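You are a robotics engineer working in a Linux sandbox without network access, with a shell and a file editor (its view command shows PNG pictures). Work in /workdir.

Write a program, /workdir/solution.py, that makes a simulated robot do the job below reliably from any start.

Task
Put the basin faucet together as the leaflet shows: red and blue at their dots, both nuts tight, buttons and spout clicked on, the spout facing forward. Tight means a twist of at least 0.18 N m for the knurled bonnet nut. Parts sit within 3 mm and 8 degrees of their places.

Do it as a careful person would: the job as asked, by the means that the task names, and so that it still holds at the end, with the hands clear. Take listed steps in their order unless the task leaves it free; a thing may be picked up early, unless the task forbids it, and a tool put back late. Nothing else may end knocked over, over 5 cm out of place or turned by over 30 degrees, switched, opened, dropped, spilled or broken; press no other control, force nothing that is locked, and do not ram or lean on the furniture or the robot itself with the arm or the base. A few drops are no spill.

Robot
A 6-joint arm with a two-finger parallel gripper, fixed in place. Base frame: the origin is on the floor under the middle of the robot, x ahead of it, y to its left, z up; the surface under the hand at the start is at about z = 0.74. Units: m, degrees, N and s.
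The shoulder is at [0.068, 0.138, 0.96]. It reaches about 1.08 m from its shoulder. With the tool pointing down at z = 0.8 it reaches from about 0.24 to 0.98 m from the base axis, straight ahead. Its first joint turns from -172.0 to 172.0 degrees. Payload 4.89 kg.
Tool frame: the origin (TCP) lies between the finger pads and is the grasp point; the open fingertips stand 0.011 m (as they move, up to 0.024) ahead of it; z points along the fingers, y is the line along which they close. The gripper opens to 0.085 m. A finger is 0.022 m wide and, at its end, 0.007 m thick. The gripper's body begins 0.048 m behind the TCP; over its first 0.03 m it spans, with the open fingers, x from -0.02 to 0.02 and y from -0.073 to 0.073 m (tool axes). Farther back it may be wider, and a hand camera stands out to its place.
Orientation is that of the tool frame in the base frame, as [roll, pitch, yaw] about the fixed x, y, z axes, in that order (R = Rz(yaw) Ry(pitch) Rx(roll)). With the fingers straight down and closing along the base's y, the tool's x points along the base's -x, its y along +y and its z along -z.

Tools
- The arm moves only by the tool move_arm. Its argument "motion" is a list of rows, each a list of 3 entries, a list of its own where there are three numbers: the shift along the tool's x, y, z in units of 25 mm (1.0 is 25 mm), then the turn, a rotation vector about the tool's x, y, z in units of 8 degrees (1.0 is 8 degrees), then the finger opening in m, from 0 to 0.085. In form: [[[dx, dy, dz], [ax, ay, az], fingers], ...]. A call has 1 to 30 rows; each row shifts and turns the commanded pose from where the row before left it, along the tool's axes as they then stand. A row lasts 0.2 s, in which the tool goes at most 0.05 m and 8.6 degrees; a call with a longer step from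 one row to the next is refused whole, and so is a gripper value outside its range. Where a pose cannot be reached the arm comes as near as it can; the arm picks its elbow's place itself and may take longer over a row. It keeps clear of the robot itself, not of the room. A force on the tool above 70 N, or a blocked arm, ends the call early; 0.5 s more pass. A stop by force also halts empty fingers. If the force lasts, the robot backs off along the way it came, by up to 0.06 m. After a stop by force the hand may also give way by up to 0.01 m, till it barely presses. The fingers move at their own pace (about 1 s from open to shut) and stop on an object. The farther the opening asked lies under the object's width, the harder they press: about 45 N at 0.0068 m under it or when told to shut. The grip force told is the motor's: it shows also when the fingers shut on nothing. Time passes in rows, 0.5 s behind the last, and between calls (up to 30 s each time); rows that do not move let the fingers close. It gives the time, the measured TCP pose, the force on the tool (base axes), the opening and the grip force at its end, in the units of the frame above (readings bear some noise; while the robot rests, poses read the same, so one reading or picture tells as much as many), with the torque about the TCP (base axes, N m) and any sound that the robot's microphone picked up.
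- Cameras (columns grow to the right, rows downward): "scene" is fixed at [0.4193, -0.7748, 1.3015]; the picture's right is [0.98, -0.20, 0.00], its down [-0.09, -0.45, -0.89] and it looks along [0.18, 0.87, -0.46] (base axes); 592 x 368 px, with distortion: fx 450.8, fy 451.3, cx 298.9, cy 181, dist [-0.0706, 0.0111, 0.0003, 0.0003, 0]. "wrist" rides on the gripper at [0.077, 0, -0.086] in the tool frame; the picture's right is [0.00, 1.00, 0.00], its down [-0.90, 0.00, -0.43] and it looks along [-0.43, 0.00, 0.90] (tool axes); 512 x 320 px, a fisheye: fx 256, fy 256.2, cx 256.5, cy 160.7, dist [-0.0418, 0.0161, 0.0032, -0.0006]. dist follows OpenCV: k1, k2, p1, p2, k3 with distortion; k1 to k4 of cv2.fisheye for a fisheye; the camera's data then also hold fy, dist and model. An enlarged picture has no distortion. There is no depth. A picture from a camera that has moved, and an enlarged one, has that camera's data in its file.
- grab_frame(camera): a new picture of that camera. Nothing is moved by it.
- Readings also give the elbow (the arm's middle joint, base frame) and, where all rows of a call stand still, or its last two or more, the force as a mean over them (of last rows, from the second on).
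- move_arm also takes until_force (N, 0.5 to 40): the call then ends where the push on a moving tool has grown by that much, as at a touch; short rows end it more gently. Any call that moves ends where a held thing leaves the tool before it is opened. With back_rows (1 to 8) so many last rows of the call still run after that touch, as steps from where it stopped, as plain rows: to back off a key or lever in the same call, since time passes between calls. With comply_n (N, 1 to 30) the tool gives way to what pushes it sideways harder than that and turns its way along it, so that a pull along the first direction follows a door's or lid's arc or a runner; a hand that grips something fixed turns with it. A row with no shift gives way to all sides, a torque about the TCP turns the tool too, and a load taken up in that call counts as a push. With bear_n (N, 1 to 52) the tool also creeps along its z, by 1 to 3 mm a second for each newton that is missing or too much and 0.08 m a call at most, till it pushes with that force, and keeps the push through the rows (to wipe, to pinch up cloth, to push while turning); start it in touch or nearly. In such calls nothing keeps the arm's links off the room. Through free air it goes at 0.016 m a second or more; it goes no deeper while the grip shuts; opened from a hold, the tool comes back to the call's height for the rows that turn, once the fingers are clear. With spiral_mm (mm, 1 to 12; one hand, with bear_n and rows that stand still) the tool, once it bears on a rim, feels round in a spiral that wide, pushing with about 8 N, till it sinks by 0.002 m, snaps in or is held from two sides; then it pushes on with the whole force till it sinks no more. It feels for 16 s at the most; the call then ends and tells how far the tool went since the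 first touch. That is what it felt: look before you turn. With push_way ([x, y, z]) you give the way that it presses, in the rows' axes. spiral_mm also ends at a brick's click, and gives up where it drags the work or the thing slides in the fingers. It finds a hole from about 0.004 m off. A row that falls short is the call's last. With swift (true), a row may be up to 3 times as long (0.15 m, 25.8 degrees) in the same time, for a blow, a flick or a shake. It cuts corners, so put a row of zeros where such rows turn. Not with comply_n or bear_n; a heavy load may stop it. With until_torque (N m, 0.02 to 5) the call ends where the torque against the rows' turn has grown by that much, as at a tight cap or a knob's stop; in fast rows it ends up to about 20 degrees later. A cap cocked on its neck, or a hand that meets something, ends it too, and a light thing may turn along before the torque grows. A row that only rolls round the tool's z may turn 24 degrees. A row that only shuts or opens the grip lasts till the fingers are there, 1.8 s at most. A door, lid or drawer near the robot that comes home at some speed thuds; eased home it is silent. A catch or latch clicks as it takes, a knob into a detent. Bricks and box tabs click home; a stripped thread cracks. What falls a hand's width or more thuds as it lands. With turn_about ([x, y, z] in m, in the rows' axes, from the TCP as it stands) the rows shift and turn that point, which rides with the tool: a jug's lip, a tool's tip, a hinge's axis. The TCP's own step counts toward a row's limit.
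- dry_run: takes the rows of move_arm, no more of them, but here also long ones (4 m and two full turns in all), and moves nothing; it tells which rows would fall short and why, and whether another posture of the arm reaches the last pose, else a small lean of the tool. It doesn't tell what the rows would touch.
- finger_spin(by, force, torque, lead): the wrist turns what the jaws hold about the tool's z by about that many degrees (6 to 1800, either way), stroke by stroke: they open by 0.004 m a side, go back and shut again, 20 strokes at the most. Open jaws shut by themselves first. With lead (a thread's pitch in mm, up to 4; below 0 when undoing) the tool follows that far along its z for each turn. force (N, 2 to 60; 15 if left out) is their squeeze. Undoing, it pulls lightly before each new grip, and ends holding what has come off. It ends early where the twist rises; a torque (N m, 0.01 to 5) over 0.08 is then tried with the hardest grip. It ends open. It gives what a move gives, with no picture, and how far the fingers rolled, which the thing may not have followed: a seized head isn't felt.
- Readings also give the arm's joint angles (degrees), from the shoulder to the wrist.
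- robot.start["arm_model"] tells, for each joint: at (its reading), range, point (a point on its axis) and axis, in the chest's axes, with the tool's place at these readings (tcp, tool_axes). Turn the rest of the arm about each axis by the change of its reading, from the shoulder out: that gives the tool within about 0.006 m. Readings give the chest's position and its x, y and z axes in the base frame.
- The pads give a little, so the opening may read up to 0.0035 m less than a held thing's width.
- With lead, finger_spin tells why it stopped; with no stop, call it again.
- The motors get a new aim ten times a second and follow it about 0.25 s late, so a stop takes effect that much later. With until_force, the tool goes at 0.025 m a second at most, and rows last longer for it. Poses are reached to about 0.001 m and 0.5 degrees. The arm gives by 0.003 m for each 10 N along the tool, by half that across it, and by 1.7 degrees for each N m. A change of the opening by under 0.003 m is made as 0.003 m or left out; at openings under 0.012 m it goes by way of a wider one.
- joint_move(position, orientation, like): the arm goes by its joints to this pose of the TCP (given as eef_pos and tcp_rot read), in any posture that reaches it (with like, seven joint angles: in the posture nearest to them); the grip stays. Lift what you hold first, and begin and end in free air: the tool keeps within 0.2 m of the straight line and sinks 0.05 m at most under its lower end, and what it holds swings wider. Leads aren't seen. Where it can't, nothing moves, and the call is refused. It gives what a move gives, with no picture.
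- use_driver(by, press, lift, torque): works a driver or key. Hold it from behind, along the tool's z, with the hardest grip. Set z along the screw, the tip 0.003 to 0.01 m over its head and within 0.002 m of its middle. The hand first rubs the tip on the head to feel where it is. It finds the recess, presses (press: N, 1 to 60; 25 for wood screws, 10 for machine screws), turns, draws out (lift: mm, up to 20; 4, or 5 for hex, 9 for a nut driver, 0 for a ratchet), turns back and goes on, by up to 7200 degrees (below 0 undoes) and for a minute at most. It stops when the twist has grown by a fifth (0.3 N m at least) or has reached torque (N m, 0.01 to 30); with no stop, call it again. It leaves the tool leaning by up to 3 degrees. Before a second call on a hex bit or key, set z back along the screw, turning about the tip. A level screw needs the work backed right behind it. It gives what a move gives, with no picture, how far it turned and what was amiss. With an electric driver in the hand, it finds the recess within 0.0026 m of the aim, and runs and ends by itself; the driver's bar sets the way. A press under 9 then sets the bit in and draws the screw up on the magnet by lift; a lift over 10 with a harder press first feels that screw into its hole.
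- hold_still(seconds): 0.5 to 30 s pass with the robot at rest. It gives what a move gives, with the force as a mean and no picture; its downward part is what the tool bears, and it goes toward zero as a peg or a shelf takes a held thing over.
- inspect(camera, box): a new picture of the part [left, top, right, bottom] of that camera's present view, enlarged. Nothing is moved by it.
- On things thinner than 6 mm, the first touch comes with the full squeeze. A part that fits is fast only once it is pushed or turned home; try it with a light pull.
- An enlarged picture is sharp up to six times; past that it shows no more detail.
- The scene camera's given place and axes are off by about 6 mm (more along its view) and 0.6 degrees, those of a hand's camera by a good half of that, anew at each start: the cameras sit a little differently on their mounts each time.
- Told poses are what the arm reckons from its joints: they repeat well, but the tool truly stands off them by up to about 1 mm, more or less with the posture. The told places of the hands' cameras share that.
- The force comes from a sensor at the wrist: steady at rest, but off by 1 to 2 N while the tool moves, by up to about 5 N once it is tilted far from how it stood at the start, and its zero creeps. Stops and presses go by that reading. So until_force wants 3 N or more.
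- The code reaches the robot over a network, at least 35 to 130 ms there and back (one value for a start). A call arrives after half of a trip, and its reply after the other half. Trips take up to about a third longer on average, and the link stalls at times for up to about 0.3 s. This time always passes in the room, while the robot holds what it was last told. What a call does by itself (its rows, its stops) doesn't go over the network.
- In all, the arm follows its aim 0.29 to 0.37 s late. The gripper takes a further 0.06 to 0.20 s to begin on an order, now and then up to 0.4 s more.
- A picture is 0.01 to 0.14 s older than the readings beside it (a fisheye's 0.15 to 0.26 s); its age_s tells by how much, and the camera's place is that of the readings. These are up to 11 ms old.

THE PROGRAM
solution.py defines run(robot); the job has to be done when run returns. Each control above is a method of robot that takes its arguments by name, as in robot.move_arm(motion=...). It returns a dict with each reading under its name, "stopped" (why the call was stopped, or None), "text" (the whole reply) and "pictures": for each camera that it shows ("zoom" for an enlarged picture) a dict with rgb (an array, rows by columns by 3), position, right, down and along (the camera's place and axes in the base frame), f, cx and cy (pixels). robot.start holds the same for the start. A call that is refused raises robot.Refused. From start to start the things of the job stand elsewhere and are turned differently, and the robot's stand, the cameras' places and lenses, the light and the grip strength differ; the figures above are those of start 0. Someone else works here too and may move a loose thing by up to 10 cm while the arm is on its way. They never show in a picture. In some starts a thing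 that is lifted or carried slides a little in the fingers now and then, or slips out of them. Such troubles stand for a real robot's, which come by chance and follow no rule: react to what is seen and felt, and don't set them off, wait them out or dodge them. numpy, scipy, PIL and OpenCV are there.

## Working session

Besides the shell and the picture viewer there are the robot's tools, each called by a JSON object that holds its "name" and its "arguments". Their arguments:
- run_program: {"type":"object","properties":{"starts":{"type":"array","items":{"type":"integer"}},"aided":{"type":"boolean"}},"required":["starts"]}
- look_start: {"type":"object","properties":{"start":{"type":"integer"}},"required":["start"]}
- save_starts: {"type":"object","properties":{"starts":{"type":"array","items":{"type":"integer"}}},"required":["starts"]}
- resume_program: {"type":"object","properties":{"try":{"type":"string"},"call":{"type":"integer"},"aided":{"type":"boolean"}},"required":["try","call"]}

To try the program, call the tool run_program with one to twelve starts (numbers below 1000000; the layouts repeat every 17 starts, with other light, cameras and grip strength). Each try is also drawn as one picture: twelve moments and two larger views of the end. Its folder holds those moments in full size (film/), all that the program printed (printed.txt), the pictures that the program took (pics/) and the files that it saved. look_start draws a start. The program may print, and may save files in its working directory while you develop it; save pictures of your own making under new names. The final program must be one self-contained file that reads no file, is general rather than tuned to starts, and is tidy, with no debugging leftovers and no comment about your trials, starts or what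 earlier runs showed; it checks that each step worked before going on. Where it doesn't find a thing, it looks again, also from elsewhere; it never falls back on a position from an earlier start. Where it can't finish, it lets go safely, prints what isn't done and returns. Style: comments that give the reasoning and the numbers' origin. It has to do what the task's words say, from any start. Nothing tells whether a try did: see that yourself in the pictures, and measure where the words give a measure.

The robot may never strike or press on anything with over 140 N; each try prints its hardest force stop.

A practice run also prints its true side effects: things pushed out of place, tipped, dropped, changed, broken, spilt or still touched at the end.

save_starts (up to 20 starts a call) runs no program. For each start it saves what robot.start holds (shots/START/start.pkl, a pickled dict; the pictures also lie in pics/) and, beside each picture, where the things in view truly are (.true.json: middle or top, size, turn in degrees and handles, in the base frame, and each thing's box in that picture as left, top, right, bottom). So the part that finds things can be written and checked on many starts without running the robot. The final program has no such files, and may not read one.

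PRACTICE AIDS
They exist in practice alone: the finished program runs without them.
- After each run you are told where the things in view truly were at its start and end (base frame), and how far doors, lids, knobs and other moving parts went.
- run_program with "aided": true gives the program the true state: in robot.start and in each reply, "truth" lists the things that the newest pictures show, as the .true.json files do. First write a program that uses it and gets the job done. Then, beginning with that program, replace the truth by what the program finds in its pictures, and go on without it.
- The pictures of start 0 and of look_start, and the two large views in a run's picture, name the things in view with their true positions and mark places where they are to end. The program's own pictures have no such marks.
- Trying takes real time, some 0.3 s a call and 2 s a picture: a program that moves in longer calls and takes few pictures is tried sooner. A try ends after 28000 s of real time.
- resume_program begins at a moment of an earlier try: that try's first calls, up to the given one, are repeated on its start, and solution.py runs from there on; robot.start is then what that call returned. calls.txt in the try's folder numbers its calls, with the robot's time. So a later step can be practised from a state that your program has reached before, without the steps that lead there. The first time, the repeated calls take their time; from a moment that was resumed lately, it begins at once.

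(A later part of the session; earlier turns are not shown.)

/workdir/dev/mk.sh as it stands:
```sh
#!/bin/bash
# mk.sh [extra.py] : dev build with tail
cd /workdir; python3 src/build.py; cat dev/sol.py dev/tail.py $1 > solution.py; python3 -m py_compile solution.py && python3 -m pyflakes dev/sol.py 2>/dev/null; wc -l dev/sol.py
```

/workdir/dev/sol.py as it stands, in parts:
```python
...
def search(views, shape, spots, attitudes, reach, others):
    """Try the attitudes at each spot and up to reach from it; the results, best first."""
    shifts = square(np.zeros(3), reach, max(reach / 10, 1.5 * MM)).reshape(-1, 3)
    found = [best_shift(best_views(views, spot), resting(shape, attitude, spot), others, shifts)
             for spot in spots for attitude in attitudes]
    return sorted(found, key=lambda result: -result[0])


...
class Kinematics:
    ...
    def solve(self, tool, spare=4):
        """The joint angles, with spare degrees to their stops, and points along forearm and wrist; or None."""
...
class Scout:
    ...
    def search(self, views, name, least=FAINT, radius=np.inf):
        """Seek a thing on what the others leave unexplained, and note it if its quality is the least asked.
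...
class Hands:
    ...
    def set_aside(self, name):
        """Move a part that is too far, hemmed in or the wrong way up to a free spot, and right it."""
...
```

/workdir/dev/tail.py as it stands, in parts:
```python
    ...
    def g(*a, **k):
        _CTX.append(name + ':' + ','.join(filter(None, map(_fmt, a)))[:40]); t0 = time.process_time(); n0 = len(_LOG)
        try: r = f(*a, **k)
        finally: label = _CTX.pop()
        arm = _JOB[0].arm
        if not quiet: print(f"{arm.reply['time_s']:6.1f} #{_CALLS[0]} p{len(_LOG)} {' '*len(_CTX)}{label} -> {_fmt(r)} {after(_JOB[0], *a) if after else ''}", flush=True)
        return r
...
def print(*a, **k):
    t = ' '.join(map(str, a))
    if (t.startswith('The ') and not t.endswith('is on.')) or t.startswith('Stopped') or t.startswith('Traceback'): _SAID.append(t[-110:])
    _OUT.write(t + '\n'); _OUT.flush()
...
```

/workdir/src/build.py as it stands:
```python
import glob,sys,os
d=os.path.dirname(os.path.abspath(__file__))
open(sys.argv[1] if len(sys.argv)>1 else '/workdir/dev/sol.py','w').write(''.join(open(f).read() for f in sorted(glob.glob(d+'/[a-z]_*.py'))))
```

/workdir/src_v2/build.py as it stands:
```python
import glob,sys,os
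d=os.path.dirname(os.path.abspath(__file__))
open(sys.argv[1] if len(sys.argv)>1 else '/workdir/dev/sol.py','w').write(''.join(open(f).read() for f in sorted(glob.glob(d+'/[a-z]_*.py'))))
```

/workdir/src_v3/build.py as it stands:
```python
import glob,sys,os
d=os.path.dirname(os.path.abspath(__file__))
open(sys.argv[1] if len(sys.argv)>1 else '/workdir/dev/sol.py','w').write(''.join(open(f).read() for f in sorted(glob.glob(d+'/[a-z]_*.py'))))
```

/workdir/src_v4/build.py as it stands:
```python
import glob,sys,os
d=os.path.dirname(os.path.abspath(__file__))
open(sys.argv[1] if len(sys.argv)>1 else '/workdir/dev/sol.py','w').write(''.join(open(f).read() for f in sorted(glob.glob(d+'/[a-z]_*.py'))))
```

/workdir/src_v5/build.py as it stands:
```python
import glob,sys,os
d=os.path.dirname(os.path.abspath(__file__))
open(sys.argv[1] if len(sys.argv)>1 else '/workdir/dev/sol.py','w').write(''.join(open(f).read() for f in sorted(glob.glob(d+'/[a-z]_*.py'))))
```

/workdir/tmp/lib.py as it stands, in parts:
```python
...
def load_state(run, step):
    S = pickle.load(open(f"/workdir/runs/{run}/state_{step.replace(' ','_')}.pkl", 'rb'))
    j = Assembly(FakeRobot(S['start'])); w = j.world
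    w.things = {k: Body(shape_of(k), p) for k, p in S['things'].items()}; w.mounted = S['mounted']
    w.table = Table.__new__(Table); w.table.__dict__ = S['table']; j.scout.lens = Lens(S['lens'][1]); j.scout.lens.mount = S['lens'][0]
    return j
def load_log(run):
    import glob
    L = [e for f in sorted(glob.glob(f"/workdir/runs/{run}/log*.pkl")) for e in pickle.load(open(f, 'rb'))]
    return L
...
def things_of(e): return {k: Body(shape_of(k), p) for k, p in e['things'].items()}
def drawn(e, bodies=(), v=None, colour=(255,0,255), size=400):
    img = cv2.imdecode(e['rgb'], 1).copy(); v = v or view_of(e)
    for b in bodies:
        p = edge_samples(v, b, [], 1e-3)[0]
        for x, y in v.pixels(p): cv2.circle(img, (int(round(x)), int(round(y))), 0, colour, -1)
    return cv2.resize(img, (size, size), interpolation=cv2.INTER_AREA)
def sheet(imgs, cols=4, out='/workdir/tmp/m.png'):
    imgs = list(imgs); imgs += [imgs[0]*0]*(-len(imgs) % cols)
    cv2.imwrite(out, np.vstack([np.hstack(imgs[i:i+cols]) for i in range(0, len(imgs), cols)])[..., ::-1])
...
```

```bash
cd /workdir; sed -n 132,138p runs/046_start266/calls.txt; ls runs/046_start266; cat > tmp/t1.py <<'E'
exec(open('/workdir/tmp/lib.py').read())
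j = load_state('046_start266','hot cartridge'); L = load_log('046_start266')
k=j.arm.kinematics; e=L[41]
a=k.solve(e['tool'],0)[0]; print(a)
j.world.things=things_of(L[42]); j.arm.reply=dict(j.arm.reply); j.arm.reply['joint angles']=np.insert(a,2,0); j.arm.aim=j.arm.tool=e['tool']
def mv(poses):
    for i,p in enumerate(poses):
        s=k.solve(p,0); print(i,p[:3,3],s and s[0].round(0))
    raise SystemExit
j.arm.move=mv
j.hands.set_aside('hot cartridge')
E
python3 tmp/t1.py
```

```text
132 278.4 s hold_still
133 278.5 s inspect
134 290.5 s move_arm
135 291.3 s move_arm
136 292.2 s move_arm
137 295.5 s move_arm
138 298.2 s move_arm
calls.txt
film
film.png
log0.pkl
pics
printed.txt
solution.py
state_hot_cartridge.pkl
trace.txt
[ 46.1    5.6  130.7  155.84  85.2  -13.27]
0 [0.29 0.46 0.91] [ 46.   6. 131. 156.  85. -13.]
1 [0.29 0.46 0.91] [ 46.   6. 131. 156.  85. -13.]
2 [0.29 0.46 0.9 ] [ 48.   7. 129. 156.  89. -18.]
3 [0.29 0.47 0.9 ] [ 51.   9. 128. 155.  93. -23.]
4 [0.29 0.48 0.9 ] [ 53.  10. 126. 155.  97. -28.]
5 [0.29 0.48 0.9 ] [ 55.  12. 125. 155. 101. -33.]
6 [0.29 0.49 0.89] [ 57.  14. 123. 155. 105. -38.]
7 [0.29 0.49 0.89] [ 59.  16. 122. 155. 109. -44.]
8 [0.29 0.5  0.89] [ 61.  18. 120. 155. 112. -49.]
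9 [0.29 0.51 0.88] [ 62.  20. 119. 155. 116. -54.]
10 [0.3  0.51 0.88] [ 64.  22. 118. 155. 120. -60.]
11 [0.3  0.52 0.88] [ 65.  24. 117. 155. 123. -65.]
12 [0.3  0.52 0.88] [ 67.  26. 115. 156. 127. -71.]
13 [0.3  0.53 0.87] [ 68.  28. 114. 156. 131. -77.]
14 [0.3  0.54 0.87] [ 70.  30. 113. 157. 134. -82.]
15 [0.3  0.54 0.87] [ 71.  32. 112. 158. 138. -88.]
16 [0.3  0.55 0.87] [ 72.  34. 111. 160. 142. -94.]
17 [0.3  0.55 0.86] [  73.   37.  110.  161.  145. -101.]
18 [0.3  0.56 0.86] [  74.   39.  109.  163.  149. -108.]
19 [0.3  0.56 0.86] [  74.   39.  109.  163.  149. -108.]
20 [0.3  0.56 0.84] [  74.   42.  109.  166.  149. -108.]
21 [0.3  0.56 0.81] [  74.   45.  108.  169.  149. -108.]
22 [0.3  0.56 0.79] [  74.   49.  108.  171.  149. -108.]
```

```bash
cd /workdir; echo "_STATE='/workdir/runs/045_start238/state_spout.pkl'" > tmp/x.py; dev/mk.sh tmp/x.py
```

```text
2045 dev/sol.py
```

{"name": "resume_program", "arguments": {"try": "045_start238", "call": 597, "aided": true}}

```text
start 238: the program ran to its end; ended at 1723 s after 89 calls; force stops 0; side effects: none; picture: runs/047_start238/film.png
truly, at the start (base frame, m): red valve cartridge middle [0.763, 0.181, 0.77], turned -2.0 degrees; chrome valve cover middle [0.661, 0.695, 0.76], turned 68.0 degrees; cross handle middle [0.702, 0.522, 0.748], turned -14.0 degrees; blue valve cartridge middle [0.432, 0.444, 0.77], turned 21.0 degrees; chrome valve cover middle [0.837, -0.281, 0.76], turned 115.0 degrees; cross handle middle [0.774, -0.134, 0.748], turned 95.0 degrees; black spout seal middle [0.854, -0.131, 0.744], turned -157.0 degrees; drain lift rod middle [0.76, 0.459, 0.793], turned -65.0 degrees; knurled bonnet nut middle [0.49, 0.527, 0.748], turned 145.0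 degrees; red index button middle [0.563, 0.43, 0.746], turned -32.0 degrees; knurled bonnet nut middle [0.724, -0.003, 0.748], turned 49.0 degrees; blue index button middle [0.812, 0.126, 0.746], turned 78.0 degrees; faucet spout middle [0.833, 0.315, 0.799], turned -169.0 degrees
truly, at the end (base frame, m): chrome valve cover middle [0.634, 0.308, 0.79], turned 50.0 degrees; cross handle middle [0.674, 0.112, 0.821], turned -79.0 degrees; chrome valve cover middle [0.675, 0.112, 0.79], turned -64.0 degrees; cross handle middle [0.635, 0.308, 0.821], turned 101.0 degrees; black spout seal middle [0.649, 0.209, 0.779], turned -119.0 degrees; drain lift rod middle [0.681, 0.215, 0.813], turned 12.0 degrees; red index button middle [0.635, 0.308, 0.835], turned -51.0 degrees; blue index button middle [0.675, 0.112, 0.835], turned 89.0 degrees; faucet spout middle [0.601, 0.198, 0.835], turned -78.0 degrees; spout rest middle [0.795, 0.383, 0.768], turned -65.0 degrees

END mounted 13 t 1722.9 calls 686 pics 23 cpu 45
```

```bash
cd /workdir; ls runs | tail -4; dev/mk.sh; tail -3 solution.py
```

```text
046_start267
046_start268
046_start270
047_start238
2045 dev/sol.py
    builtins.print('; '.join(_SAID)[-600:])
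    builtins.print(f"END mounted {len(_JOB[0].world.mounted)} t {_JOB[0].arm.reply['time_s']} calls {_CALLS[0]} pics {len(_LOG)} cpu {time.process_time():.0f}")
_HOOK = _STATE = None
```

{"name": "run_program", "arguments": {"starts": [272,273,275,276,279,280,281,282,283,284,285,287], "aided": true}}

```text
start 272: the program ran to its end; ended at 1418 s after 575 calls; force stops 0; side effects: none; picture: runs/048_start272/film.png
truly, at the start (base frame, m): red valve cartridge middle [0.763, 0.181, 0.77], turned -2.0 degrees; chrome valve cover middle [0.661, 0.695, 0.76], turned 68.0 degrees; cross handle middle [0.702, 0.522, 0.748], turned -14.0 degrees; blue valve cartridge middle [0.432, 0.444, 0.77], turned 22.0 degrees; chrome valve cover middle [0.837, -0.281, 0.76], turned 115.0 degrees; cross handle middle [0.774, -0.134, 0.748], turned 95.0 degrees; black spout seal middle [0.854, -0.131, 0.744], turned -157.0 degrees; drain lift rod middle [0.76, 0.459, 0.793], turned -65.0 degrees; knurled bonnet nut middle [0.49, 0.527, 0.748], turned 145.0 degrees; red index button middle [0.563, 0.43, 0.746], turned -32.0 degrees; knurled bonnet nut middle [0.724, -0.003, 0.748], turned 49.0 degrees; blue index button middle [0.812, 0.126, 0.746], turned 78.0 degrees; faucet spout middle [0.833, 0.315, 0.799], turned -169.0 degrees
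truly, at the end (base frame, m): chrome valve cover middle [0.634, 0.308, 0.79], turned 48.0 degrees; cross handle middle [0.634, 0.308, 0.821], turned 12.0 degrees; chrome valve cover middle [0.675, 0.111, 0.79], turned 127.0 degrees; cross handle middle [0.675, 0.112, 0.821], turned 102.0 degrees; black spout seal middle [0.649, 0.209, 0.779], turned -122.0 degrees; drain lift rod middle [0.68, 0.215, 0.813], turned -78.0 degrees; red index button middle [0.635, 0.308, 0.835], turned -51.0 degrees; blue index button middle [0.675, 0.112, 0.835], turned 89.0 degrees; faucet spout middle [0.601, 0.199, 0.835], turned -79.0 degrees; spout rest middle [0.795, 0.383, 0.768], turned -65.0 degrees

END mounted 13 t 1418.2 calls 575 pics 139 cpu 241

start 273: the program ran to its end; ended at 1976 s after 816 calls; force stops 0; side effects: none; picture: runs/048_start273/film.png
truly, at the start (base frame, m): red valve cartridge middle [0.465, 0.527, 0.77], turned 21.0 degrees; chrome valve cover middle [0.314, 0.857, 0.76], turned 149.0 degrees; cross handle middle [0.371, 0.429, 0.748], turned -3.0 degrees; blue valve cartridge middle [0.241, 0.566, 0.77], turned -153.0 degrees; chrome valve cover middle [0.745, 0.634, 0.76], turned 161.0 degrees; cross handle middle [0.813, 0.458, 0.748], turned 50.0 degrees; black spout seal middle [0.667, 0.484, 0.744], turned -124.0 degrees; drain lift rod middle [0.404, 0.798, 0.793], turned -5.0 degrees; knurled bonnet nut middle [0.187, 0.701, 0.748], turned 145.0 degrees; red index button middle [0.403, 0.55, 0.746], turned 152.0 degrees; knurled bonnet nut middle [0.922, 0.597, 0.748], turned -37.0 degrees; blue index button middle [0.798, 0.551, 0.746], turned 16.0 degrees; faucet spout middle [0.443, 0.863, 0.758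], turned 70.0 degrees
truly, at the end (base frame, m): chrome valve cover middle [0.458, 0.622, 0.79], turned 137.0 degrees; cross handle middle [0.654, 0.58, 0.821], turned -12.0 degrees; chrome valve cover middle [0.654, 0.58, 0.79], turned -177.0 degrees; cross handle middle [0.458, 0.622, 0.821], turned 79.0 degrees; black spout seal middle [0.519, 0.607, 0.774], turned -56.0 degrees; drain lift rod middle [0.562, 0.627, 0.813], turned -42.0 degrees; red index button middle [0.458, 0.622, 0.835], turned 140.0 degrees; blue index button middle [0.655, 0.58, 0.835], turned 33.0 degrees; faucet spout middle [0.545, 0.547, 0.835], turned -12.0 degrees; spout rest middle [0.488, 0.79, 0.768], turned -5.0 degrees
The cold nut: it is no longer where it was seen.; The cold cover: it slipped out of the fingers.; The seal: it did not stay on its seat.; The seal: it slipped out of the fingers.; The seal: it slipped out of the fingers.; The seal: there is no way to take hold of it.
END mounted 13 t 1975.4 calls 816 pics 200 cpu 436

start 275: the program ran to its end; ended at 1886 s after 770 calls; force stops 0; side effects: none; picture: runs/048_start275/film.png
truly, at the start (base frame, m): red valve cartridge middle [0.745, 0.754, 0.77], turned -76.0 degrees; chrome valve cover middle [0.156, 0.887, 0.76], turned -6.0 degrees; cross handle middle [-0.045, 0.652, 0.748], turned 48.0 degrees; blue valve cartridge middle [0.075, 0.678, 0.77], turned -164.0 degrees; chrome valve cover middle [0.77, 0.561, 0.76], turned 124.0 degrees; cross handle middle [0.613, 0.856, 0.748], turned -131.0 degrees; black spout seal middle [0.301, 0.546, 0.744], turned 60.0 degrees; drain lift rod middle [0.343, 0.863, 0.793], turned -20.0 degrees; knurled bonnet nut middle [0.154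, 0.496, 0.748], turned 156.0 degrees; red index button middle [0.183, 0.668, 0.746], turned 133.0 degrees; knurled bonnet nut middle [0.625, 0.493, 0.748], turned 72.0 degrees; blue index button middle [0.678, 0.657, 0.746], turned -66.0 degrees; faucet spout middle [0.465, 0.803, 0.779], turned -98.0 degrees
truly, at the end (base frame, m): chrome valve cover middle [0.548, 0.665, 0.79], turned -41.0 degrees; cross handle middle [0.548, 0.665, 0.821], turned -4.0 degrees; chrome valve cover middle [0.349, 0.682, 0.79], turned 149.0 degrees; cross handle middle [0.348, 0.682, 0.821], turned -95.0 degrees; black spout seal middle [0.43, 0.71, 0.774], turned -18.0 degrees; drain lift rod middle [0.343, 0.863, 0.793], turned -20.0 degrees; red index button middle [0.348, 0.682, 0.835], turned 128.0 degrees; blue index button middle [0.548, 0.665, 0.835], turned -71.0 degrees; faucet spout middle [0.465, 0.803, 0.779], turned -98.0 degrees; spout rest middle [0.422, 0.834, 0.768], turned -20.0 degrees; leaflet middle [0.575, 1.035, 0.873], turned -4.0 degrees
The cold handle: it is no longer where it was seen.; The seal: it did not stay on its seat.; The seal: it is no longer where it was seen.; The seal: it slipped out of the fingers.; The seal: there is no way to take hold of it.; The seal: there is no way to take hold of it.; The seal: there is no way to take hold of it.; The seal: the fingers are slipping off it.; The seal: it is nowhere to be seen.; Stopped: the seal could not be put on. Not done: spout, lift rod, seal
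END mounted 10 t 1886.1 calls 770 pics 200 cpu 539

start 276: the program ran to its end; ended at 2503 s after 1155 calls; force stops 0; side effects: none; picture: runs/048_start276/film.png
truly, at the start (base frame, m): red valve cartridge middle [0.496, 0.501, 0.77], turned 60.0 degrees; chrome valve cover middle [0.181, 0.815, 0.76], turned 171.0 degrees; cross handle middle [0.293, 0.869, 0.748], turned -156.0 degrees; blue valve cartridge middle [0.358, 0.574, 0.77], turned -76.0 degrees; chrome valve cover middle [0.852, 0.625, 0.76], turned 35.0 degrees; cross handle middle [0.941, 0.414, 0.748], turned -77.0 degrees; black spout seal middle [0.643, 0.461, 0.744], turned 43.0 degrees; drain lift rod middle [0.525, 0.687, 0.793], turned -15.0 degrees; knurled bonnet nut middle [0.343, 0.488, 0.748], turned -1.0 degrees; red index button middle [0.46, 0.768, 0.746], turned -146.0 degrees; knurled bonnet nut middle [0.858, 0.45, 0.748], turned 89.0 degrees; blue index button middle [0.815, 0.5, 0.746], turned -84.0 degrees; faucet spout middle [0.601, 0.749, 0.76], turned 45.0 degrees; spout rest middle [0.606, 0.665, 0.768], turned -15.0 degrees
truly, at the end (base frame, m): chrome valve cover middle [0.495, 0.596, 0.79], turned 158.0 degrees; cross handle middle [0.495, 0.596, 0.821], turned 166.0 degrees; chrome valve cover middle [0.689, 0.548, 0.79], turned 19.0 degrees; cross handle middle [0.689, 0.548, 0.821], turned -104.0 degrees; black spout seal middle [0.569, 0.595, 0.774], turned -5.0 degrees; drain lift rod middle [0.525, 0.687, 0.793], turned -15.0 degrees; red index button middle [0.496, 0.597, 0.835], turned -160.0 degrees; blue index button middle [0.69, 0.547, 0.835], turned -71.0 degrees; faucet spout middle [0.601, 0.749, 0.76],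 turned 45.0 degrees; spout rest middle [0.606, 0.665, 0.768], turned -15.0 degrees
The seal: it did not stay on its seat.; The seal: it is no longer where it was seen.; The seal: it is caught on something.; The seal: it is nowhere to be seen.; The seal: it is nowhere to be seen.; The seal: it is nowhere to be seen.; The seal: it is nowhere to be seen.; The seal: it is nowhere to be seen.; Stopped: the seal could not be put on. Not done: spout, lift rod, seal
END mounted 10 t 2503.1 calls 1155 pics 334 cpu 559

start 279: the program ran to its end; ended at 1541 s after 604 calls; force stops 0; side effects: none; picture: runs/048_start279/film.png
truly, at the start (base frame, m): red valve cartridge middle [0.831, 0.28, 0.77], turned 151.0 degrees; chrome valve cover middle [0.167, 0.562, 0.76], turned 113.0 degrees; cross handle middle [0.395, 0.731, 0.748], turned -45.0 degrees; blue valve cartridge middle [0.413, 0.584, 0.77], turned -140.0 degrees; chrome valve cover middle [0.809, 0.16, 0.76], turned 43.0 degrees; cross handle middle [0.732, 0.469, 0.748], turned -40.0 degrees; black spout seal middle [0.881, 0.327, 0.744], turned 98.0 degrees; drain lift rod middle [0.506, 0.62, 0.793], turned -17.0 degrees; knurled bonnet nut middle [0.385, 0.523, 0.748], turned 30.0 degrees; red index button middle [0.463, 0.532, 0.746], turned 126.0 degrees; knurled bonnet nut middle [0.942, 0.391, 0.748], turned 57.0 degrees; blue index button middle [0.829, 0.394, 0.746], turned -141.0 degrees; faucet spout middle [0.66, 0.55, 0.753], turned -44.0 degrees
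truly, at the end (base frame, m): chrome valve cover middle [0.545, 0.452, 0.79], turned 82.0 degrees; cross handle middle [0.545, 0.453, 0.821], turned -31.0 degrees; chrome valve cover middle [0.716, 0.348, 0.79], turned 71.0 degrees; cross handle middle [0.715, 0.347, 0.821], turned -32.0 degrees; black spout seal middle [0.628, 0.395, 0.779], turned 100.0 degrees; drain lift rod middle [0.645, 0.424, 0.813], turned -121.0 degrees; red index button middle [0.545, 0.453, 0.835], turned 125.0 degrees; blue index button middle [0.716, 0.348, 0.835], turned -143.0 degrees; faucet spout middle [0.602, 0.354, 0.835], turned -31.0 degrees; spout rest middle [0.586, 0.596, 0.768], turned -17.0 degrees

END mounted 13 t 1541.0 calls 604 pics 144 cpu 322

start 280: the program ran to its end; ended at 1807 s after 685 calls; force stops 0; side effects: none; picture: runs/048_start280/film.png
truly, at the start (base frame, m): red valve cartridge middle [0.511, 0.659, 0.77], turned -120.0 degrees; chrome valve cover middle [0.147, 0.669, 0.76], turned -174.0 degrees; cross handle middle [0.185, 0.832, 0.748], turned 28.0 degrees; blue valve cartridge middle [0.15, 0.604, 0.77], turned -75.0 degrees; chrome valve cover middle [0.609, 0.436, 0.76], turned 71.0 degrees; cross handle middle [0.73, 0.672, 0.748], turned -9.0 degrees; black spout seal middle [0.558, 0.736, 0.744], turned -165.0 degrees; drain lift rod middle [0.248, 0.743, 0.793], turned 1.0 degrees; knurled bonnet nut middle [0.127, 0.393, 0.748], turned -39.0 degrees; red index button middle [0.223, 0.506, 0.746], turned -76.0 degrees; knurled bonnet nut middle [0.68, 0.578, 0.748], turned -96.0 degrees; blue index button middle [0.635, 0.684, 0.746], turned -12.0 degrees; faucet spout middle [0.36, 0.694, 0.76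], turned -78.0 degrees
truly, at the end (base frame, m): chrome valve cover middle [0.349, 0.595, 0.79], turned 156.0 degrees; cross handle middle [0.349, 0.594, 0.821], turned 0.0 degrees; chrome valve cover middle [0.549, 0.596, 0.79], turned 71.0 degrees; cross handle middle [0.55, 0.597, 0.821], turned 0.0 degrees; black spout seal middle [0.45, 0.589, 0.779], turned -162.0 degrees; drain lift rod middle [0.447, 0.622, 0.813], turned 1.0 degrees; red index button middle [0.349, 0.594, 0.835], turned -75.0 degrees; blue index button middle [0.549, 0.596, 0.835], turned -11.0 degrees; faucet spout middle [0.45, 0.54, 0.835], turned 1.0 degrees; spout rest middle [0.332, 0.745, 0.768], turned 1.0 degrees; leaflet middle [0.528, 0.92, 0.873], turned -2.0 degrees
The spout: it slipped out of the fingers.
END mounted 13 t 1807.2 calls 685 pics 167 cpu 410

start 281: the program ran to its end; ended at 1841 s after 760 calls; force stops 0; side effects: none; picture: runs/048_start281/film.png
truly, at the start (base frame, m): red valve cartridge middle [0.284, 0.563, 0.77], turned -164.0 degrees; chrome valve cover middle [-0.06, 0.652, 0.76], turned -138.0 degrees; cross handle middle [-0.037, 0.897, 0.748], turned 157.0 degrees; blue valve cartridge middle [0.08, 0.625, 0.77], turned 141.0 degrees; chrome valve cover middle [0.638, 0.775, 0.76], turned 37.0 degrees; cross handle middle [0.528, 0.574, 0.748], turned 142.0 degrees; black spout seal middle [0.059, 0.735, 0.744], turned -148.0 degrees; drain lift rod middle [0.05, 0.803, 0.793], turned 7.0 degrees; knurled bonnet nut middle [-0.045, 0.543, 0.748], turned 24.0 degrees; red index button middle [0.119, 0.723, 0.746], turned 32.0 degrees; knurled bonnet nut middle [0.593, 0.672, 0.748], turned -96.0 degrees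; blue index button middle [0.536, 0.794, 0.746], turned 100.0 degrees; faucet spout middle [0.232, 0.804, 0.759], turned -20.0 degrees
truly, at the end (base frame, m): chrome valve cover middle [0.167, 0.666, 0.79], turned -161.0 degrees; cross handle middle [0.167, 0.666, 0.821], turned 98.0 degrees; chrome valve cover middle [0.365, 0.691, 0.79], turned -84.0 degrees; cross handle middle [0.365, 0.69, 0.821], turned -173.0 degrees; black spout seal middle [0.267, 0.673, 0.779], turned -166.0 degrees; drain lift rod middle [0.263, 0.705, 0.813], turned -53.0 degrees; red index button middle [0.167, 0.666, 0.835], turned 39.0 degrees; blue index button middle [0.365, 0.69, 0.835], turned 128.0 degrees; faucet spout middle [0.272, 0.624, 0.835], turned 7.0 degrees; spout rest middle [0.134, 0.813, 0.768], turned 7.0 degrees
The cold cover: it slipped out of the fingers.; The cold button: it slipped out of the fingers.
END mounted 13 t 1841.2 calls 760 pics 184 cpu 374

start 282: the program ran to its end; ended at 1715 s after 690 calls; force stops 1, the hardest at 70 N; side effects: none; picture: runs/048_start282/film.png
truly, at the start (base frame, m): red valve cartridge middle [0.272, 0.477, 0.77], turned 15.0 degrees; chrome valve cover middle [-0.237, 0.678, 0.76], turned -47.0 degrees; cross handle middle [0.022, 0.417, 0.748], turned 27.0 degrees; blue valve cartridge middle [0.311, 0.58, 0.77], turned 58.0 degrees; chrome valve cover middle [0.613, 0.834, 0.76], turned 9.0 degrees; cross handle middle [0.311, 0.725, 0.748], turned -83.0 degrees; black spout seal middle [0.406, 0.495, 0.744], turned -82.0 degrees; drain lift rod middle [0.006, 0.773, 0.793], turned 15.0 degrees; knurled bonnet nut middle [-0.141, 0.582, 0.748], turned -18.0 degrees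; red index button middle [0.014, 0.589, 0.746], turned -3.0 degrees; knurled bonnet nut middle [0.598, 0.6, 0.748], turned 82.0 degrees; blue index button middle [0.45, 0.552, 0.746], turned -12.0 degrees; faucet spout middle [0.099, 0.717, 0.753], turned 98.0 degrees; spout rest middle [0.088, 0.794, 0.768], turned 15.0 degrees
truly, at the end (base frame, m): chrome valve cover middle [0.127, 0.603, 0.79], turned -95.0 degrees; cross handle middle [0.323, 0.642, 0.821], turned 11.0 degrees; chrome valve cover middle [0.322, 0.642, 0.79], turned 20.0 degrees; cross handle middle [0.126, 0.603, 0.821], turned -79.0 degrees; black spout seal middle [0.226, 0.617, 0.779], turned -97.0 degrees; drain lift rod middle [0.219, 0.649, 0.813], turned -78.0 degrees; red index button middle [0.127, 0.602, 0.835], turned -21.0 degrees; blue index button middle [0.323, 0.643, 0.835], turned 0.0 degrees; faucet spout middle [0.235, 0.569, 0.835], turned 11.0 degrees; spout rest middle [0.088, 0.794, 0.768], turned 15.0 degrees; leaflet middle [0.256, 0.995, 0.873], turned 13.0 degrees
The hot cartridge: the fingers are slipping off it.; The cold nut: it is no longer where it was seen.
END mounted 13 t 1714.7 calls 690 pics 162 cpu 342

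start 283: the program ran to its end; ended at 1579 s after 657 calls; force stops 0; side effects: none; picture: runs/048_start283/film.png
truly, at the start (base frame, m): red valve cartridge middle [0.609, 0.511, 0.77], turned 6.0 degrees; chrome valve cover middle [-0.078, 0.658, 0.76], turned 100.0 degrees; cross handle middle [-0.147, 0.559, 0.748], turned 92.0 degrees; blue valve cartridge middle [0.04, 0.677, 0.77], turned 106.0 degrees; chrome valve cover middle [0.756, 0.693, 0.76], turned 6.0 degrees; cross handle middle [0.607, 0.712, 0.748], turned 70.0 degrees; black spout seal middle [0.459, 0.855, 0.744], turned 80.0 degrees; drain lift rod middle [0.084, 0.846, 0.793], turned -3.0 degrees; knurled bonnet nut middle [0.121, 0.611, 0.748], turned 59.0 degrees; red index button middle [0.088, 0.767, 0.746], turned 1.0 degrees; knurled bonnet nut middle [0.546, 0.578, 0.748], turned 132.0 degrees; blue index button middle [0.491, 0.772, 0.746], turned -138.0 degrees; faucet spout middle [0.062, 0.936, 0.753], turned -109.0 degrees
truly, at the end (base frame, m): chrome valve cover middle [0.441, 0.693, 0.79], turned 72.0 degrees; cross handle middle [0.441, 0.693, 0.821], turned 93.0 degrees; chrome valve cover middle [0.241, 0.686, 0.79], turned 39.0 degrees; cross handle middle [0.241, 0.686, 0.821], turned 90.0 degrees; black spout seal middle [0.341, 0.683, 0.779], turned 77.0 degrees; drain lift rod middle [0.338, 0.716, 0.813], turned -58.0 degrees; red index button middle [0.241, 0.686, 0.835], turned -27.0 degrees; blue index button middle [0.441, 0.693, 0.835], turned -136.0 degrees; faucet spout middle [0.343, 0.635, 0.835], turned 2.0 degrees; spout rest middle [0.169, 0.842, 0.768], turned -2.0 degrees
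The hot handle: it is no longer where it was seen.
END mounted 13 t 1579.0 calls 657 pics 162 cpu 323

start 284: the program ran to its end; ended at 1736 s after 715 calls; force stops 0; side effects: none; picture: runs/048_start284/film.png
truly, at the start (base frame, m): red valve cartridge middle [0.531, 0.654, 0.77], turned -174.0 degrees; chrome valve cover middle [0.048, 0.485, 0.76], turned -62.0 degrees; cross handle middle [0.073, 0.617, 0.748], turned 165.0 degrees; blue valve cartridge middle [0.194, 0.549, 0.77], turned -105.0 degrees; chrome valve cover middle [0.63, 0.69, 0.76], turned -134.0 degrees; cross handle middle [0.723, 0.678, 0.748], turned -143.0 degrees; black spout seal middle [0.645, 0.388, 0.744], turned -7.0 degrees; drain lift rod middle [0.216, 0.714, 0.793], turned 7.0 degrees; knurled bonnet nut middle [0.188, 0.435, 0.748], turned -150.0 degrees; red index button middle [0.198, 0.491, 0.746], turned 149.0 degrees; knurled bonnet nut middle [0.808, 0.546, 0.748], turned 164.0 degrees; blue index button middle [0.643, 0.535, 0.746], turned -4.0 degrees; faucet spout middle [0.262, 0.666, 0.796], turned 30.0 degrees
truly, at the end (base frame, m): chrome valve cover middle [0.329, 0.546, 0.79], turned -68.0 degrees; cross handle middle [0.528, 0.518, 0.821], turned 82.0 degrees; chrome valve cover middle [0.528, 0.518, 0.79], turned -142.0 degrees; cross handle middle [0.33, 0.546, 0.821], turned -95.0 degrees; black spout seal middle [0.428, 0.526, 0.779], turned 41.0 degrees; drain lift rod middle [0.431, 0.559, 0.813], turned -38.0 degrees; red index button middle [0.33, 0.546, 0.835], turned 141.0 degrees; blue index button middle [0.528, 0.519, 0.835], turned 18.0 degrees; faucet spout middle [0.421, 0.478, 0.835], turned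 -8.0 degrees; spout rest middle [0.301, 0.723, 0.768], turned 6.0 degrees; leaflet middle [0.545, 0.898, 0.873], turned -7.0 degrees
The hot cover: it is no longer where it was seen.
END mounted 13 t 1736.1 calls 715 pics 176 cpu 360

start 285: the program ran to its end; ended at 1510 s after 611 calls; force stops 0; side effects: none; picture: runs/048_start285/film.png
truly, at the start (base frame, m): red valve cartridge middle [0.557, 0.372, 0.77], turned 71.0 degrees; chrome valve cover middle [-0.058, 0.61, 0.76], turned 91.0 degrees; cross handle middle [0.064, 0.765, 0.748], turned -97.0 degrees; blue valve cartridge middle [0.358, 0.405, 0.77], turned 134.0 degrees; chrome valve cover middle [0.835, 0.58, 0.76], turned 167.0 degrees; cross handle middle [0.702, 0.246, 0.748], turned 64.0 degrees; black spout seal middle [0.789, 0.475, 0.744], turned -74.0 degrees; drain lift rod middle [0.243, 0.66, 0.793], turned -4.0 degrees; knurled bonnet nut middle [0.224, 0.361, 0.748], turned -160.0 degrees; red index button middle [0.274, 0.75, 0.746], turned 11.0 degrees; knurled bonnet nut middle [0.72, 0.384, 0.748], turned 125.0 degrees; blue index button middle [0.587, 0.643, 0.746], turned 132.0 degrees; faucet spout middle [0.341, 0.678, 0.776], turned 158.0 degrees
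truly, at the end (base frame, m): chrome valve cover middle [0.306, 0.524, 0.79], turned 49.0 degrees; cross handle middle [0.305, 0.524, 0.821], turned -101.0 degrees; chrome valve cover middle [0.502, 0.484, 0.79], turned -174.0 degrees; cross handle middle [0.502, 0.485, 0.821], turned 78.0 degrees; black spout seal middle [0.403, 0.498, 0.779], turned -85.0 degrees; drain lift rod middle [0.408, 0.531, 0.813], turned -71.0 degrees; red index button middle [0.305, 0.524, 0.835], turned 0.0 degrees; blue index button middle [0.502, 0.485, 0.835], turned 121.0 degrees; faucet spout middle [0.393, 0.451, 0.835], turned -11.0 degrees; spout rest middle [0.327, 0.653, 0.768], turned -4.0 degrees

END mounted 13 t 1509.9 calls 611 pics 143 cpu 360

start 287: the program ran to its end; ended at 1768 s after 720 calls; force stops 0; side effects: none; picture: runs/048_start287/film.png
truly, at the start (base frame, m): red valve cartridge middle [0.938, 0.239, 0.77], turned -41.0 degrees; chrome valve cover middle [0.397, 0.398, 0.76], turned 50.0 degrees; cross handle middle [0.408, 0.585, 0.748], turned 15.0 degrees; blue valve cartridge middle [0.307, 0.604, 0.77], turned 16.0 degrees; chrome valve cover middle [0.883, 0.316, 0.76], turned 110.0 degrees; cross handle middle [0.692, 0.089, 0.748], turned -167.0 degrees; black spout seal middle [0.5, 0.563, 0.744], turned -119.0 degrees; drain lift rod middle [0.603, 0.511, 0.793], turned -36.0 degrees; knurled bonnet nut middle [0.378, 0.276, 0.748], turned -81.0 degrees; red index button middle [0.488, 0.435, 0.746], turned -101.0 degrees; knurled bonnet nut middle [0.872, 0.075, 0.748], turned 150.0 degrees; blue index button middle [0.87, 0.252, 0.746], turned 47.0 degrees; faucet spout middle [0.696, 0.569, 0.758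], turned 16.0 degrees
truly, at the end (base frame, m): chrome valve cover middle [0.586, 0.329, 0.79], turned 40.0 degrees; cross handle middle [0.586, 0.329, 0.821], turned -39.0 degrees; chrome valve cover middle [0.742, 0.203, 0.79], turned 163.0 degrees; cross handle middle [0.741, 0.203, 0.821], turned -129.0 degrees; black spout seal middle [0.66, 0.261, 0.779], turned -157.0 degrees; drain lift rod middle [0.68, 0.287, 0.813], turned -128.0 degrees; red index button middle [0.586, 0.329, 0.835], turned -109.0 degrees; blue index button middle [0.742, 0.203, 0.835], turned 42.0 degrees; faucet spout middle [0.629, 0.224, 0.835], turned -39.0 degrees; spout rest middle [0.671, 0.461, 0.768], turned -36.0 degrees
The cold cover: it slipped out of the fingers.
END mounted 13 t 1768.0 calls 720 pics 176 cpu 372
```

```bash
cd /workdir; for r in 273 275 276; do dev/tr 048_start$r seal spout | grep -v "plan:" | cut -c1-150 | head -16; done; for r in 272 279; do dev/tr 048_start$r seal spout | grep -v "plan:" | cut -c1-150 | sed -n 6,16p; done
```

```text
==== seal #575 cpu 215
 fit refit (0.785,<seal [666.84 484.45 4. ] up1.00 yaw-0 err[-0.2 0.5 -0. ]>)
1373.7 #581 p142 confirm:seal -> True <seal [666.84 484.45 4. ] up1.00 yaw-0 err[-0.2 0.5 -0. ]>
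 fit close_on (0.839,<seal [667.11 483.47 4. ] up1.00 yaw-0 err[ 0.1 -0.5 -0. ]>)
1387.8 #585 p143 feel:7 -> False tip 3.9 F[ 1.1 -0.5 0.7] w0.0491 g0.1 
1390.0 #586 p143 close_on:seal -> [ 0.25 0. 25.4 ] axis[ 0. 0. -57.3] <seal [666.64 484.49 4. ] up1.00 yaw0 err[-0.4 0.5 -0. ]>
1393.3 #587 p143 feel:14 -> False held@[132.09 -90.76 48.9 ] F[ 0.9 -0.4 0.7] w0.0244 g2.8 
 fit check_held (0.648,<None [554.49 594.85 76.19] up1.00 yaw18>)
 fit check_held (0.664,<None [554.39 594.98 73.47] up1.00 yaw18>)
1398.4 #590 p144 check_held: -> [ 0.46 0.3 25.22] axis[ -0. -0. -57.3] <seal [554.49 594.85 76.19] up1.00 yaw18 err[-0.5 0.9 0.2]>
1401.9 #592 p144 feel:4,0.002 -> False held@[-0.08 -6.34 59.59] F[ 1.1 -0.4 2.8] w0.0244 g2.5 
1404.7 #594 p144 feel:4,0.001 -> True tip 59.9 F[ 0.7 -0.6 1.2] w0.03 g3.5 
1409.4 #596 p144 feel:12 -> False tip 111.5 F[0.5 0. 0.2] w0.0487 g0.1 
 fit inspect (0.81,<seal [554.18 595.4 61.21] up0.99 yaw-102 err[ 0.2 0.4 -0.8]>)
 fit inspect (0.794,<seal [554.17 595.29 61.59] up0.98 yaw-103 err[ 0.2 0.3 -0.4]>)
1423.2 #605 p147 inspect:seal -> True [-0.13 -0.27 22.75 8.07 -0.37 0.29]
==== seal #514 cpu 248
 fit refit (0.78,<seal [300.47 545.94 4. ] up1.00 yaw0 err[-0.5 -0.1 -0. ]>)
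1285.3 #520 p126 confirm:seal -> True <seal [300.47 545.94 4. ] up1.00 yaw0 err[-0.5 -0.1 -0. ]>
 fit close_on (0.738,<seal [300.76 545.39 4. ] up1.00 yaw0 err[-0.2 -0.6 -0. ]>)
1305.9 #524 p127 feel:7 -> False tip 4.6 F[0.3 0.4 1. ] w0.0489 g0.0 
1307.2 #525 p127 close_on:seal -> [ 0.26 0. 25.8 ] axis[ 0. 0. -57.3] <seal [300.72 545.76 4. ] up1.00 yaw0 err[-0.3 -0.2 -0. ]>
1310.5 #526 p127 feel:14 -> False held@[-136.82 -140.66 48.8 ] F[ 0.3 0.3 -0.1] w0.0248 g2.2 
 fit check_held (0.623,<None [448.96 667.46 75.47] up1.00 yaw-5>)
 fit check_held (0.621,<None [448.97 667.48 75.29] up1.00 yaw-5>)
1315.8 #529 p128 check_held: -> [ 0.21 -0.13 26.23] axis[ 0. 0. -57.3] <seal [448.96 667.46 75.47] up1.00 yaw-5 err[-0. -0.5 -0.5]>
1319.1 #531 p128 feel:4,0.002 -> False held@[ 0.45 -6.27 59.47] F[0.1 0.7 0.9] w0.0244 g2.2 
1321.8 #533 p128 feel:4,0.001 -> True tip 61.6 F[0.5 0.4 0.6] w0.0308 g8.9 
1326.4 #535 p128 feel:12 -> False tip 113.4 F[0.2 0. 0. ] w0.0491 g0.2 
 fit inspect (0.539,<seal [447.8 667.71 38.25] up1.00 yaw-95 err[ -1.2 -1.3 -21.8]>)
 fit inspect (0.727,<seal [449.66 669.43 58.85] up0.91 yaw-91 err[ 0.7 0.4 -1.2]>)
1339.7 #544 p131 inspect:seal -> True [ -0.7 0.09 20.71 -15.92 -18.78 1.45]
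==== seal #462 cpu 191
 fit refit (0.784,<seal [642.66 460.3 4. ] up1.00 yaw-0 err[-0.3 -0.7 -0. ]>)
1139.0 #468 p112 confirm:seal -> True <seal [642.66 460.3 4. ] up1.00 yaw-0 err[-0.3 -0.7 -0. ]>
 fit close_on (0.823,<seal [642.93 460.28 4. ] up1.00 yaw-0 err[-0.1 -0.7 -0. ]>)
1156.1 #472 p113 feel:7 -> False tip 3.9 F[-0.4 1.4 0.9] w0.0491 g0.0 
1157.6 #473 p113 close_on:seal -> [ 0.19 0. 25. ] axis[ 0. 0. -57.3] <seal [642.64 460.31 4. ] up1.00 yaw0 err[-0.4 -0.7 -0. ]>
1161.0 #474 p113 feel:14 -> False held@[ 76.47 -96.12 49.6 ] F[-0.7 1.1 0.2] w0.023 g2.6 
 fit check_held (0.525,<None [589.86 565.88 75.62] up1.00 yaw16>)
 fit check_held (0.502,<None [589.89 565.99 75.7 ] up1.00 yaw16>)
1165.6 #477 p114 check_held: -> [ 0.15 -0.05 25.08] axis[ -0. -0. -57.3] <seal [589.86 565.88 75.62] up1.00 yaw16 err[-0.1 -1.1 -0.4]>
1168.9 #479 p114 feel:4,0.002 -> False held@[ 0.17 -6.1 60.32] F[0.1 1.2 2.6] w0.023 g3.3 
1171.6 #481 p114 feel:4,0.001 -> True tip 60.7 F[-0.4 1.7 1.3] w0.0308 g8.9 
1176.2 #483 p114 feel:12 -> False tip 112.4 F[-0.1 1.6 0.3] w0.0491 g0.1 
 fit inspect (0.667,<seal [589.66 566.57 58.38] up1.00 yaw-104 err[-0.3 -0.4 -3.6]>)
 fit inspect (0.738,<seal [589.84 566.47 62.2 ] up0.96 yaw-106 err[-0.2 -0.5 0.2]>)
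1190.0 #492 p117 inspect:seal -> True [ 0.2 0.62 23.86 13.7 -8.81 -0.34]
1135.5 #454 p111 close_on:seal -> [-0.33 0. 25.6 ] axis[ 0. 0. -57.3] <seal [ 852.88 -132.29 4. ] up1.00 yaw-0 err[-1.1 -1.3 0. ]>
1139.1 #455 p111 feel:14 -> False held@[374.28 126.9 49.2 ] F[-0.5 -0.5 -0.2] w0.0238 g3.6 
 fit check_held (0.65,<None [647.52 208.27 76.34] up1.00 yaw42>)
 fit check_held (0.655,<None [647.8 208.16 73.17] up1.00 yaw42>)
1146.3 #458 p112 check_held: -> [-0.05 -0.05 25.76] axis[ -0.1 0.1 -57.3] <seal [647.52 208.27 76.34] up1.00 yaw42 err[-0.5 -0.7 0.3]>
1149.7 #460 p112 feel:4,0.002 -> False held@[-0.49 -6.19 59.44] F[-1.9 -0.7 4.1] w0.0242 g5.0 
1152.4 #462 p112 feel:4,0.001 -> False tip 59.4 F[-0.6 -0.8 3. ] w0.0293 g1.8 
1157.0 #464 p112 feel:12 -> False tip 110.2 F[-0.8 -0.7 0.1] w0.0491 g0.0 
 fit inspect (0.794,<seal [647.25 208.21 61.52] up1.00 yaw-168 err[-0.8 -0.8 -0.5]>)
 fit inspect (0.796,<seal [647.23 208.19 61.44] up1.00 yaw-168 err[-0.8 -0.8 -0.6]>)
1171.0 #473 p115 inspect:seal -> True [ 0.36 -0.6 22.94 -0.84 -0.52 -0.04]
1145.2 #454 p110 close_on:seal -> [ 0.13 0. 25.8 ] axis[ 0. 0. -57.3] <seal [880.45 325.79 4. ] up1.00 yaw-0 err[-0.5 -1.2 0. ]>
1148.6 #455 p110 feel:14 -> False held@[251.94 67.5 49. ] F[-0.6 0.2 -0.5] w0.0248 g2.3 
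 fit check_held (0.576,<None [627.01 394.37 76.48] up1.00 yaw-2>)
 fit check_held (0.613,<None [627.11 394.53 75.51] up1.00 yaw-2>)
1154.6 #458 p111 check_held: -> [ 0.29 0. 26.02] axis[ 0. -0. -57.3] <seal [627.01 394.37 76.48] up1.00 yaw-2 err[ 0. -0.6 -0.5]>
1158.0 #460 p111 feel:4,0.002 -> False held@[-0.28 -5.84 59.38] F[-0.9 -0.3 0.4] w0.0248 g1.8 
1160.6 #462 p111 feel:4,0.001 -> True tip 62.0 F[-0.6 0.4 0.9] w0.03 g4.2 
1165.3 #464 p111 feel:12 -> False tip 113.2 F[-0.2 0.3 -0.1] w0.0487 g0.0 
 fit inspect (0.8,<seal [627.09 394.57 61.41] up1.00 yaw-122 err[ 0.1 -0.4 -1.6]>)
 fit inspect (0.801,<seal [627.09 394.57 61.41] up1.00 yaw-122 err[ 0.1 -0.4 -1.6]>)
1179.5 #473 p114 inspect:seal -> True [-0.05 -0.23 22.92 0.76 -1.41 -0.01]
```

```bash
cd /workdir; cat > dev/seals.py <<'E'
import re,glob,sys
for pre in sys.argv[1:]:
  for f in sorted(glob.glob(f'/workdir/runs/{pre}*/trace.txt')):
    T=open(f).read()
    if '==== seal' not in T: continue
    T=re.sub(' +',' ',T.split('==== seal')[1].split('====')[0]).replace('[ ','[')
    c=re.search(r'check_held: -> (\[.*?\]).*err(\[.*?\])',T)
    a=re.search(r'feel:4,0.002 -> (\w+) held@(\[.*?\]) F(\[.*?\]) w(\S+) g(\S+)',T)
    b=re.search(r'feel:4,0.001 -> (\w+) tip (\S+) F(\[.*?\]) w(\S+) g(\S+)',T)
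    i=re.search(r'inspect:seal -> (\w+) \[(.*?)\]',T)
    t=re.search(r'feel:7 -> \w+ tip (\S+)',T)
    if a and b and i:
        v=list(map(float,i[2].split()))
        print(f.split('/')[3][4:], 'tip0',t[1],'err',c[2],a[1][0],a[2],a[4][3:],'|',b[1][0],b[2],b[4][3:],b[5],'| h %.1f tilt %.0f'%(v[2],(v[3]**2+v[4]**2)**.5))
E
python3 dev/seals.py 039 042 045 048
```

```text
start205 tip0 4.6 err [0.9 -0.6 -0.3] F [-0.15 -6.3 59.63] 232 | F 59.8 296 2.3 | h 23.2 tilt 1
start212 tip0 2.3 err [-0.4 -0.3 0.3] T [110.27 139.55 8.1 ] 245 | F 63.2 295 1.5 | h 22.4 tilt 10
start207 tip0 4.4 err [0.7 0.1 -0. ] F [0.14 -5.89 60. ] 24 | F 59.1 3 1.3 | h 22.7 tilt 2
start208 tip0 4.3 err [-0.2 0.5 -0.2] F [-0.18 -5.68 59.69] 249 | F 59.2 293 3.0 | h 21.9 tilt 2
start213 tip0 4.5 err [0.4 0.1 -0.7] F [-0.16 -5.83 59.52] 241 | T 61.8 292 2.3 | h 22.9 tilt 3
start214 tip0 3.1 err [-0.6 -0.1 0. ] F [-0.01 -5.94 59.52] 248 | T 59.0 296 2.4 | h 22.7 tilt 1
start215 tip0 6.0 err [0.4 -0.1 -0.2] T [217.82 -156.31 -0.33] 231 | F 60.1 296 1.5 | h 22.7 tilt 2
start216 tip0 4.2 err [-1.6 -0.9 0. ] T [-0.26 -6.31 59.34] 235 | F 59.4 299 1.8 | h 22.1 tilt 2
start217 tip0 4.5 err [0.5 0.1 0.2] T [384.95 45.48 5.5 ] 24 | F 58.2 292 1.5 | h 22.7 tilt 2
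start218 tip0 4.2 err [-1.2 0.7 -0.3] F [0.34 -6.48 59.33] 247 | F 60.2 293 1.9 | h 22.6 tilt 1
start236 tip0 4.3 err [0.3 -1.4 -0.6] F [0.38 -5.71 59.35] 248 | F 59.0 293 1.7 | h 22.8 tilt 2
start237 tip0 3.9 err [-1.5 -0.7 -0.6] F [-0.23 -6.04 59.59] 249 | T 60.0 3 2.2 | h 23.0 tilt 6
start238 tip0 4.1 err [-0.6 0.1 0.4] F [-0.05 -6.09 59.47] 248 | F 59.2 301 2.1 | h 22.7 tilt 3
start240 tip0 4.3 err [-0.6 -0.6 -0.3] F [-0.45 -5.76 59.35] 24 | F 59.4 292 1.8 | h 21.9 tilt 1
start243 tip0 4.4 err [0.5 -0.5 0.1] F [0.15 -5.9 58.99] 253 | T 61.3 299 3.4 | h 23.6 tilt 0
start244 tip0 4.1 err [0.3 -0.3 0.4] F [0.44 -6.39 58.6 ] 256 | T 59.7 296 3.3 | h 23.2 tilt 7
start245 tip0 4.1 err [0.4 -0.1 0.6] F [0.56 -5.97 60.08] 229 | F 59.0 295 2.0 | h 22.7 tilt 1
start257 tip0 3.5 err [0.3 0.4 -0.4] F [0.3 -5.95 59.61] 249 | T 61.0 3 4.0 | h 22.7 tilt 6
start272 tip0 4.4 err [-0.5 -0.7 0.3] F [-0.49 -6.19 59.44] 242 | F 59.4 293 1.8 | h 22.9 tilt 1
start273 tip0 3.9 err [-0.5 0.9 0.2] F [-0.08 -6.34 59.59] 244 | T 59.9 3 3.5 | h 22.8 tilt 8
start275 tip0 4.6 err [-0. -0.5 -0.5] F [0.45 -6.27 59.47] 244 | T 61.6 308 8.9 | h 20.7 tilt 25
start276 tip0 3.9 err [-0.1 -1.1 -0.4] F [0.17 -6.1 60.32] 23 | T 60.7 308 8.9 | h 23.9 tilt 16
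start279 tip0 4.7 err [0. -0.6 -0.5] F [-0.28 -5.84 59.38] 248 | T 62.0 3 4.2 | h 22.9 tilt 2
start280 tip0 4.4 err [0.2 0.1 0.4] F [0.25 -5.78 59.52] 235 | T 59.6 299 2.1 | h 22.5 tilt 1
start281 tip0 4.5 err [0.8 0.5 -0.6] F [-0.01 -6.14 59.8 ] 229 | T 60.7 288 2.4 | h 23.4 tilt 3
start282 tip0 3.8 err [-0.6 0.5 -0.1] F [-0.57 -5.93 59.65] 248 | T 60.6 296 2.7 | h 22.6 tilt 3
start283 tip0 5.8 err [-1. 0.4 0. ] T [217.15 -157.13 -2.27] 243 | F 58.2 291 1.9 | h 22.4 tilt 3
start284 tip0 4.5 err [0.5 0.2 0.2] F [-0.08 -5.2 59.61] 248 | F 58.3 292 2.4 | h 22.3 tilt 1
start285 tip0 4.0 err [-0.2 -0.9 -0.5] F [-0.14 -6.24 59.36] 236 | F 57.8 293 2.0 | h 22.2 tilt 1
start287 tip0 3.9 err [-1.1 0.3 -0.5] F [0.08 -5.76 59.3 ] 236 | T 59.6 293 3.1 | h 22.5 tilt 4
```

```bash
cd /workdir; cat > tmp/t1.py <<'E'
exec(open('/workdir/tmp/lib.py').read())
I=[]
for r,i in (('273',143),('275',127),('276',113)):
    L = load_log('048_start'+r); I+=[drawn(e,size=380) for e in L[i:i+4]]; del L
sheet(I,4)
E
python3 tmp/t1.py
```

```text
(no output)
```

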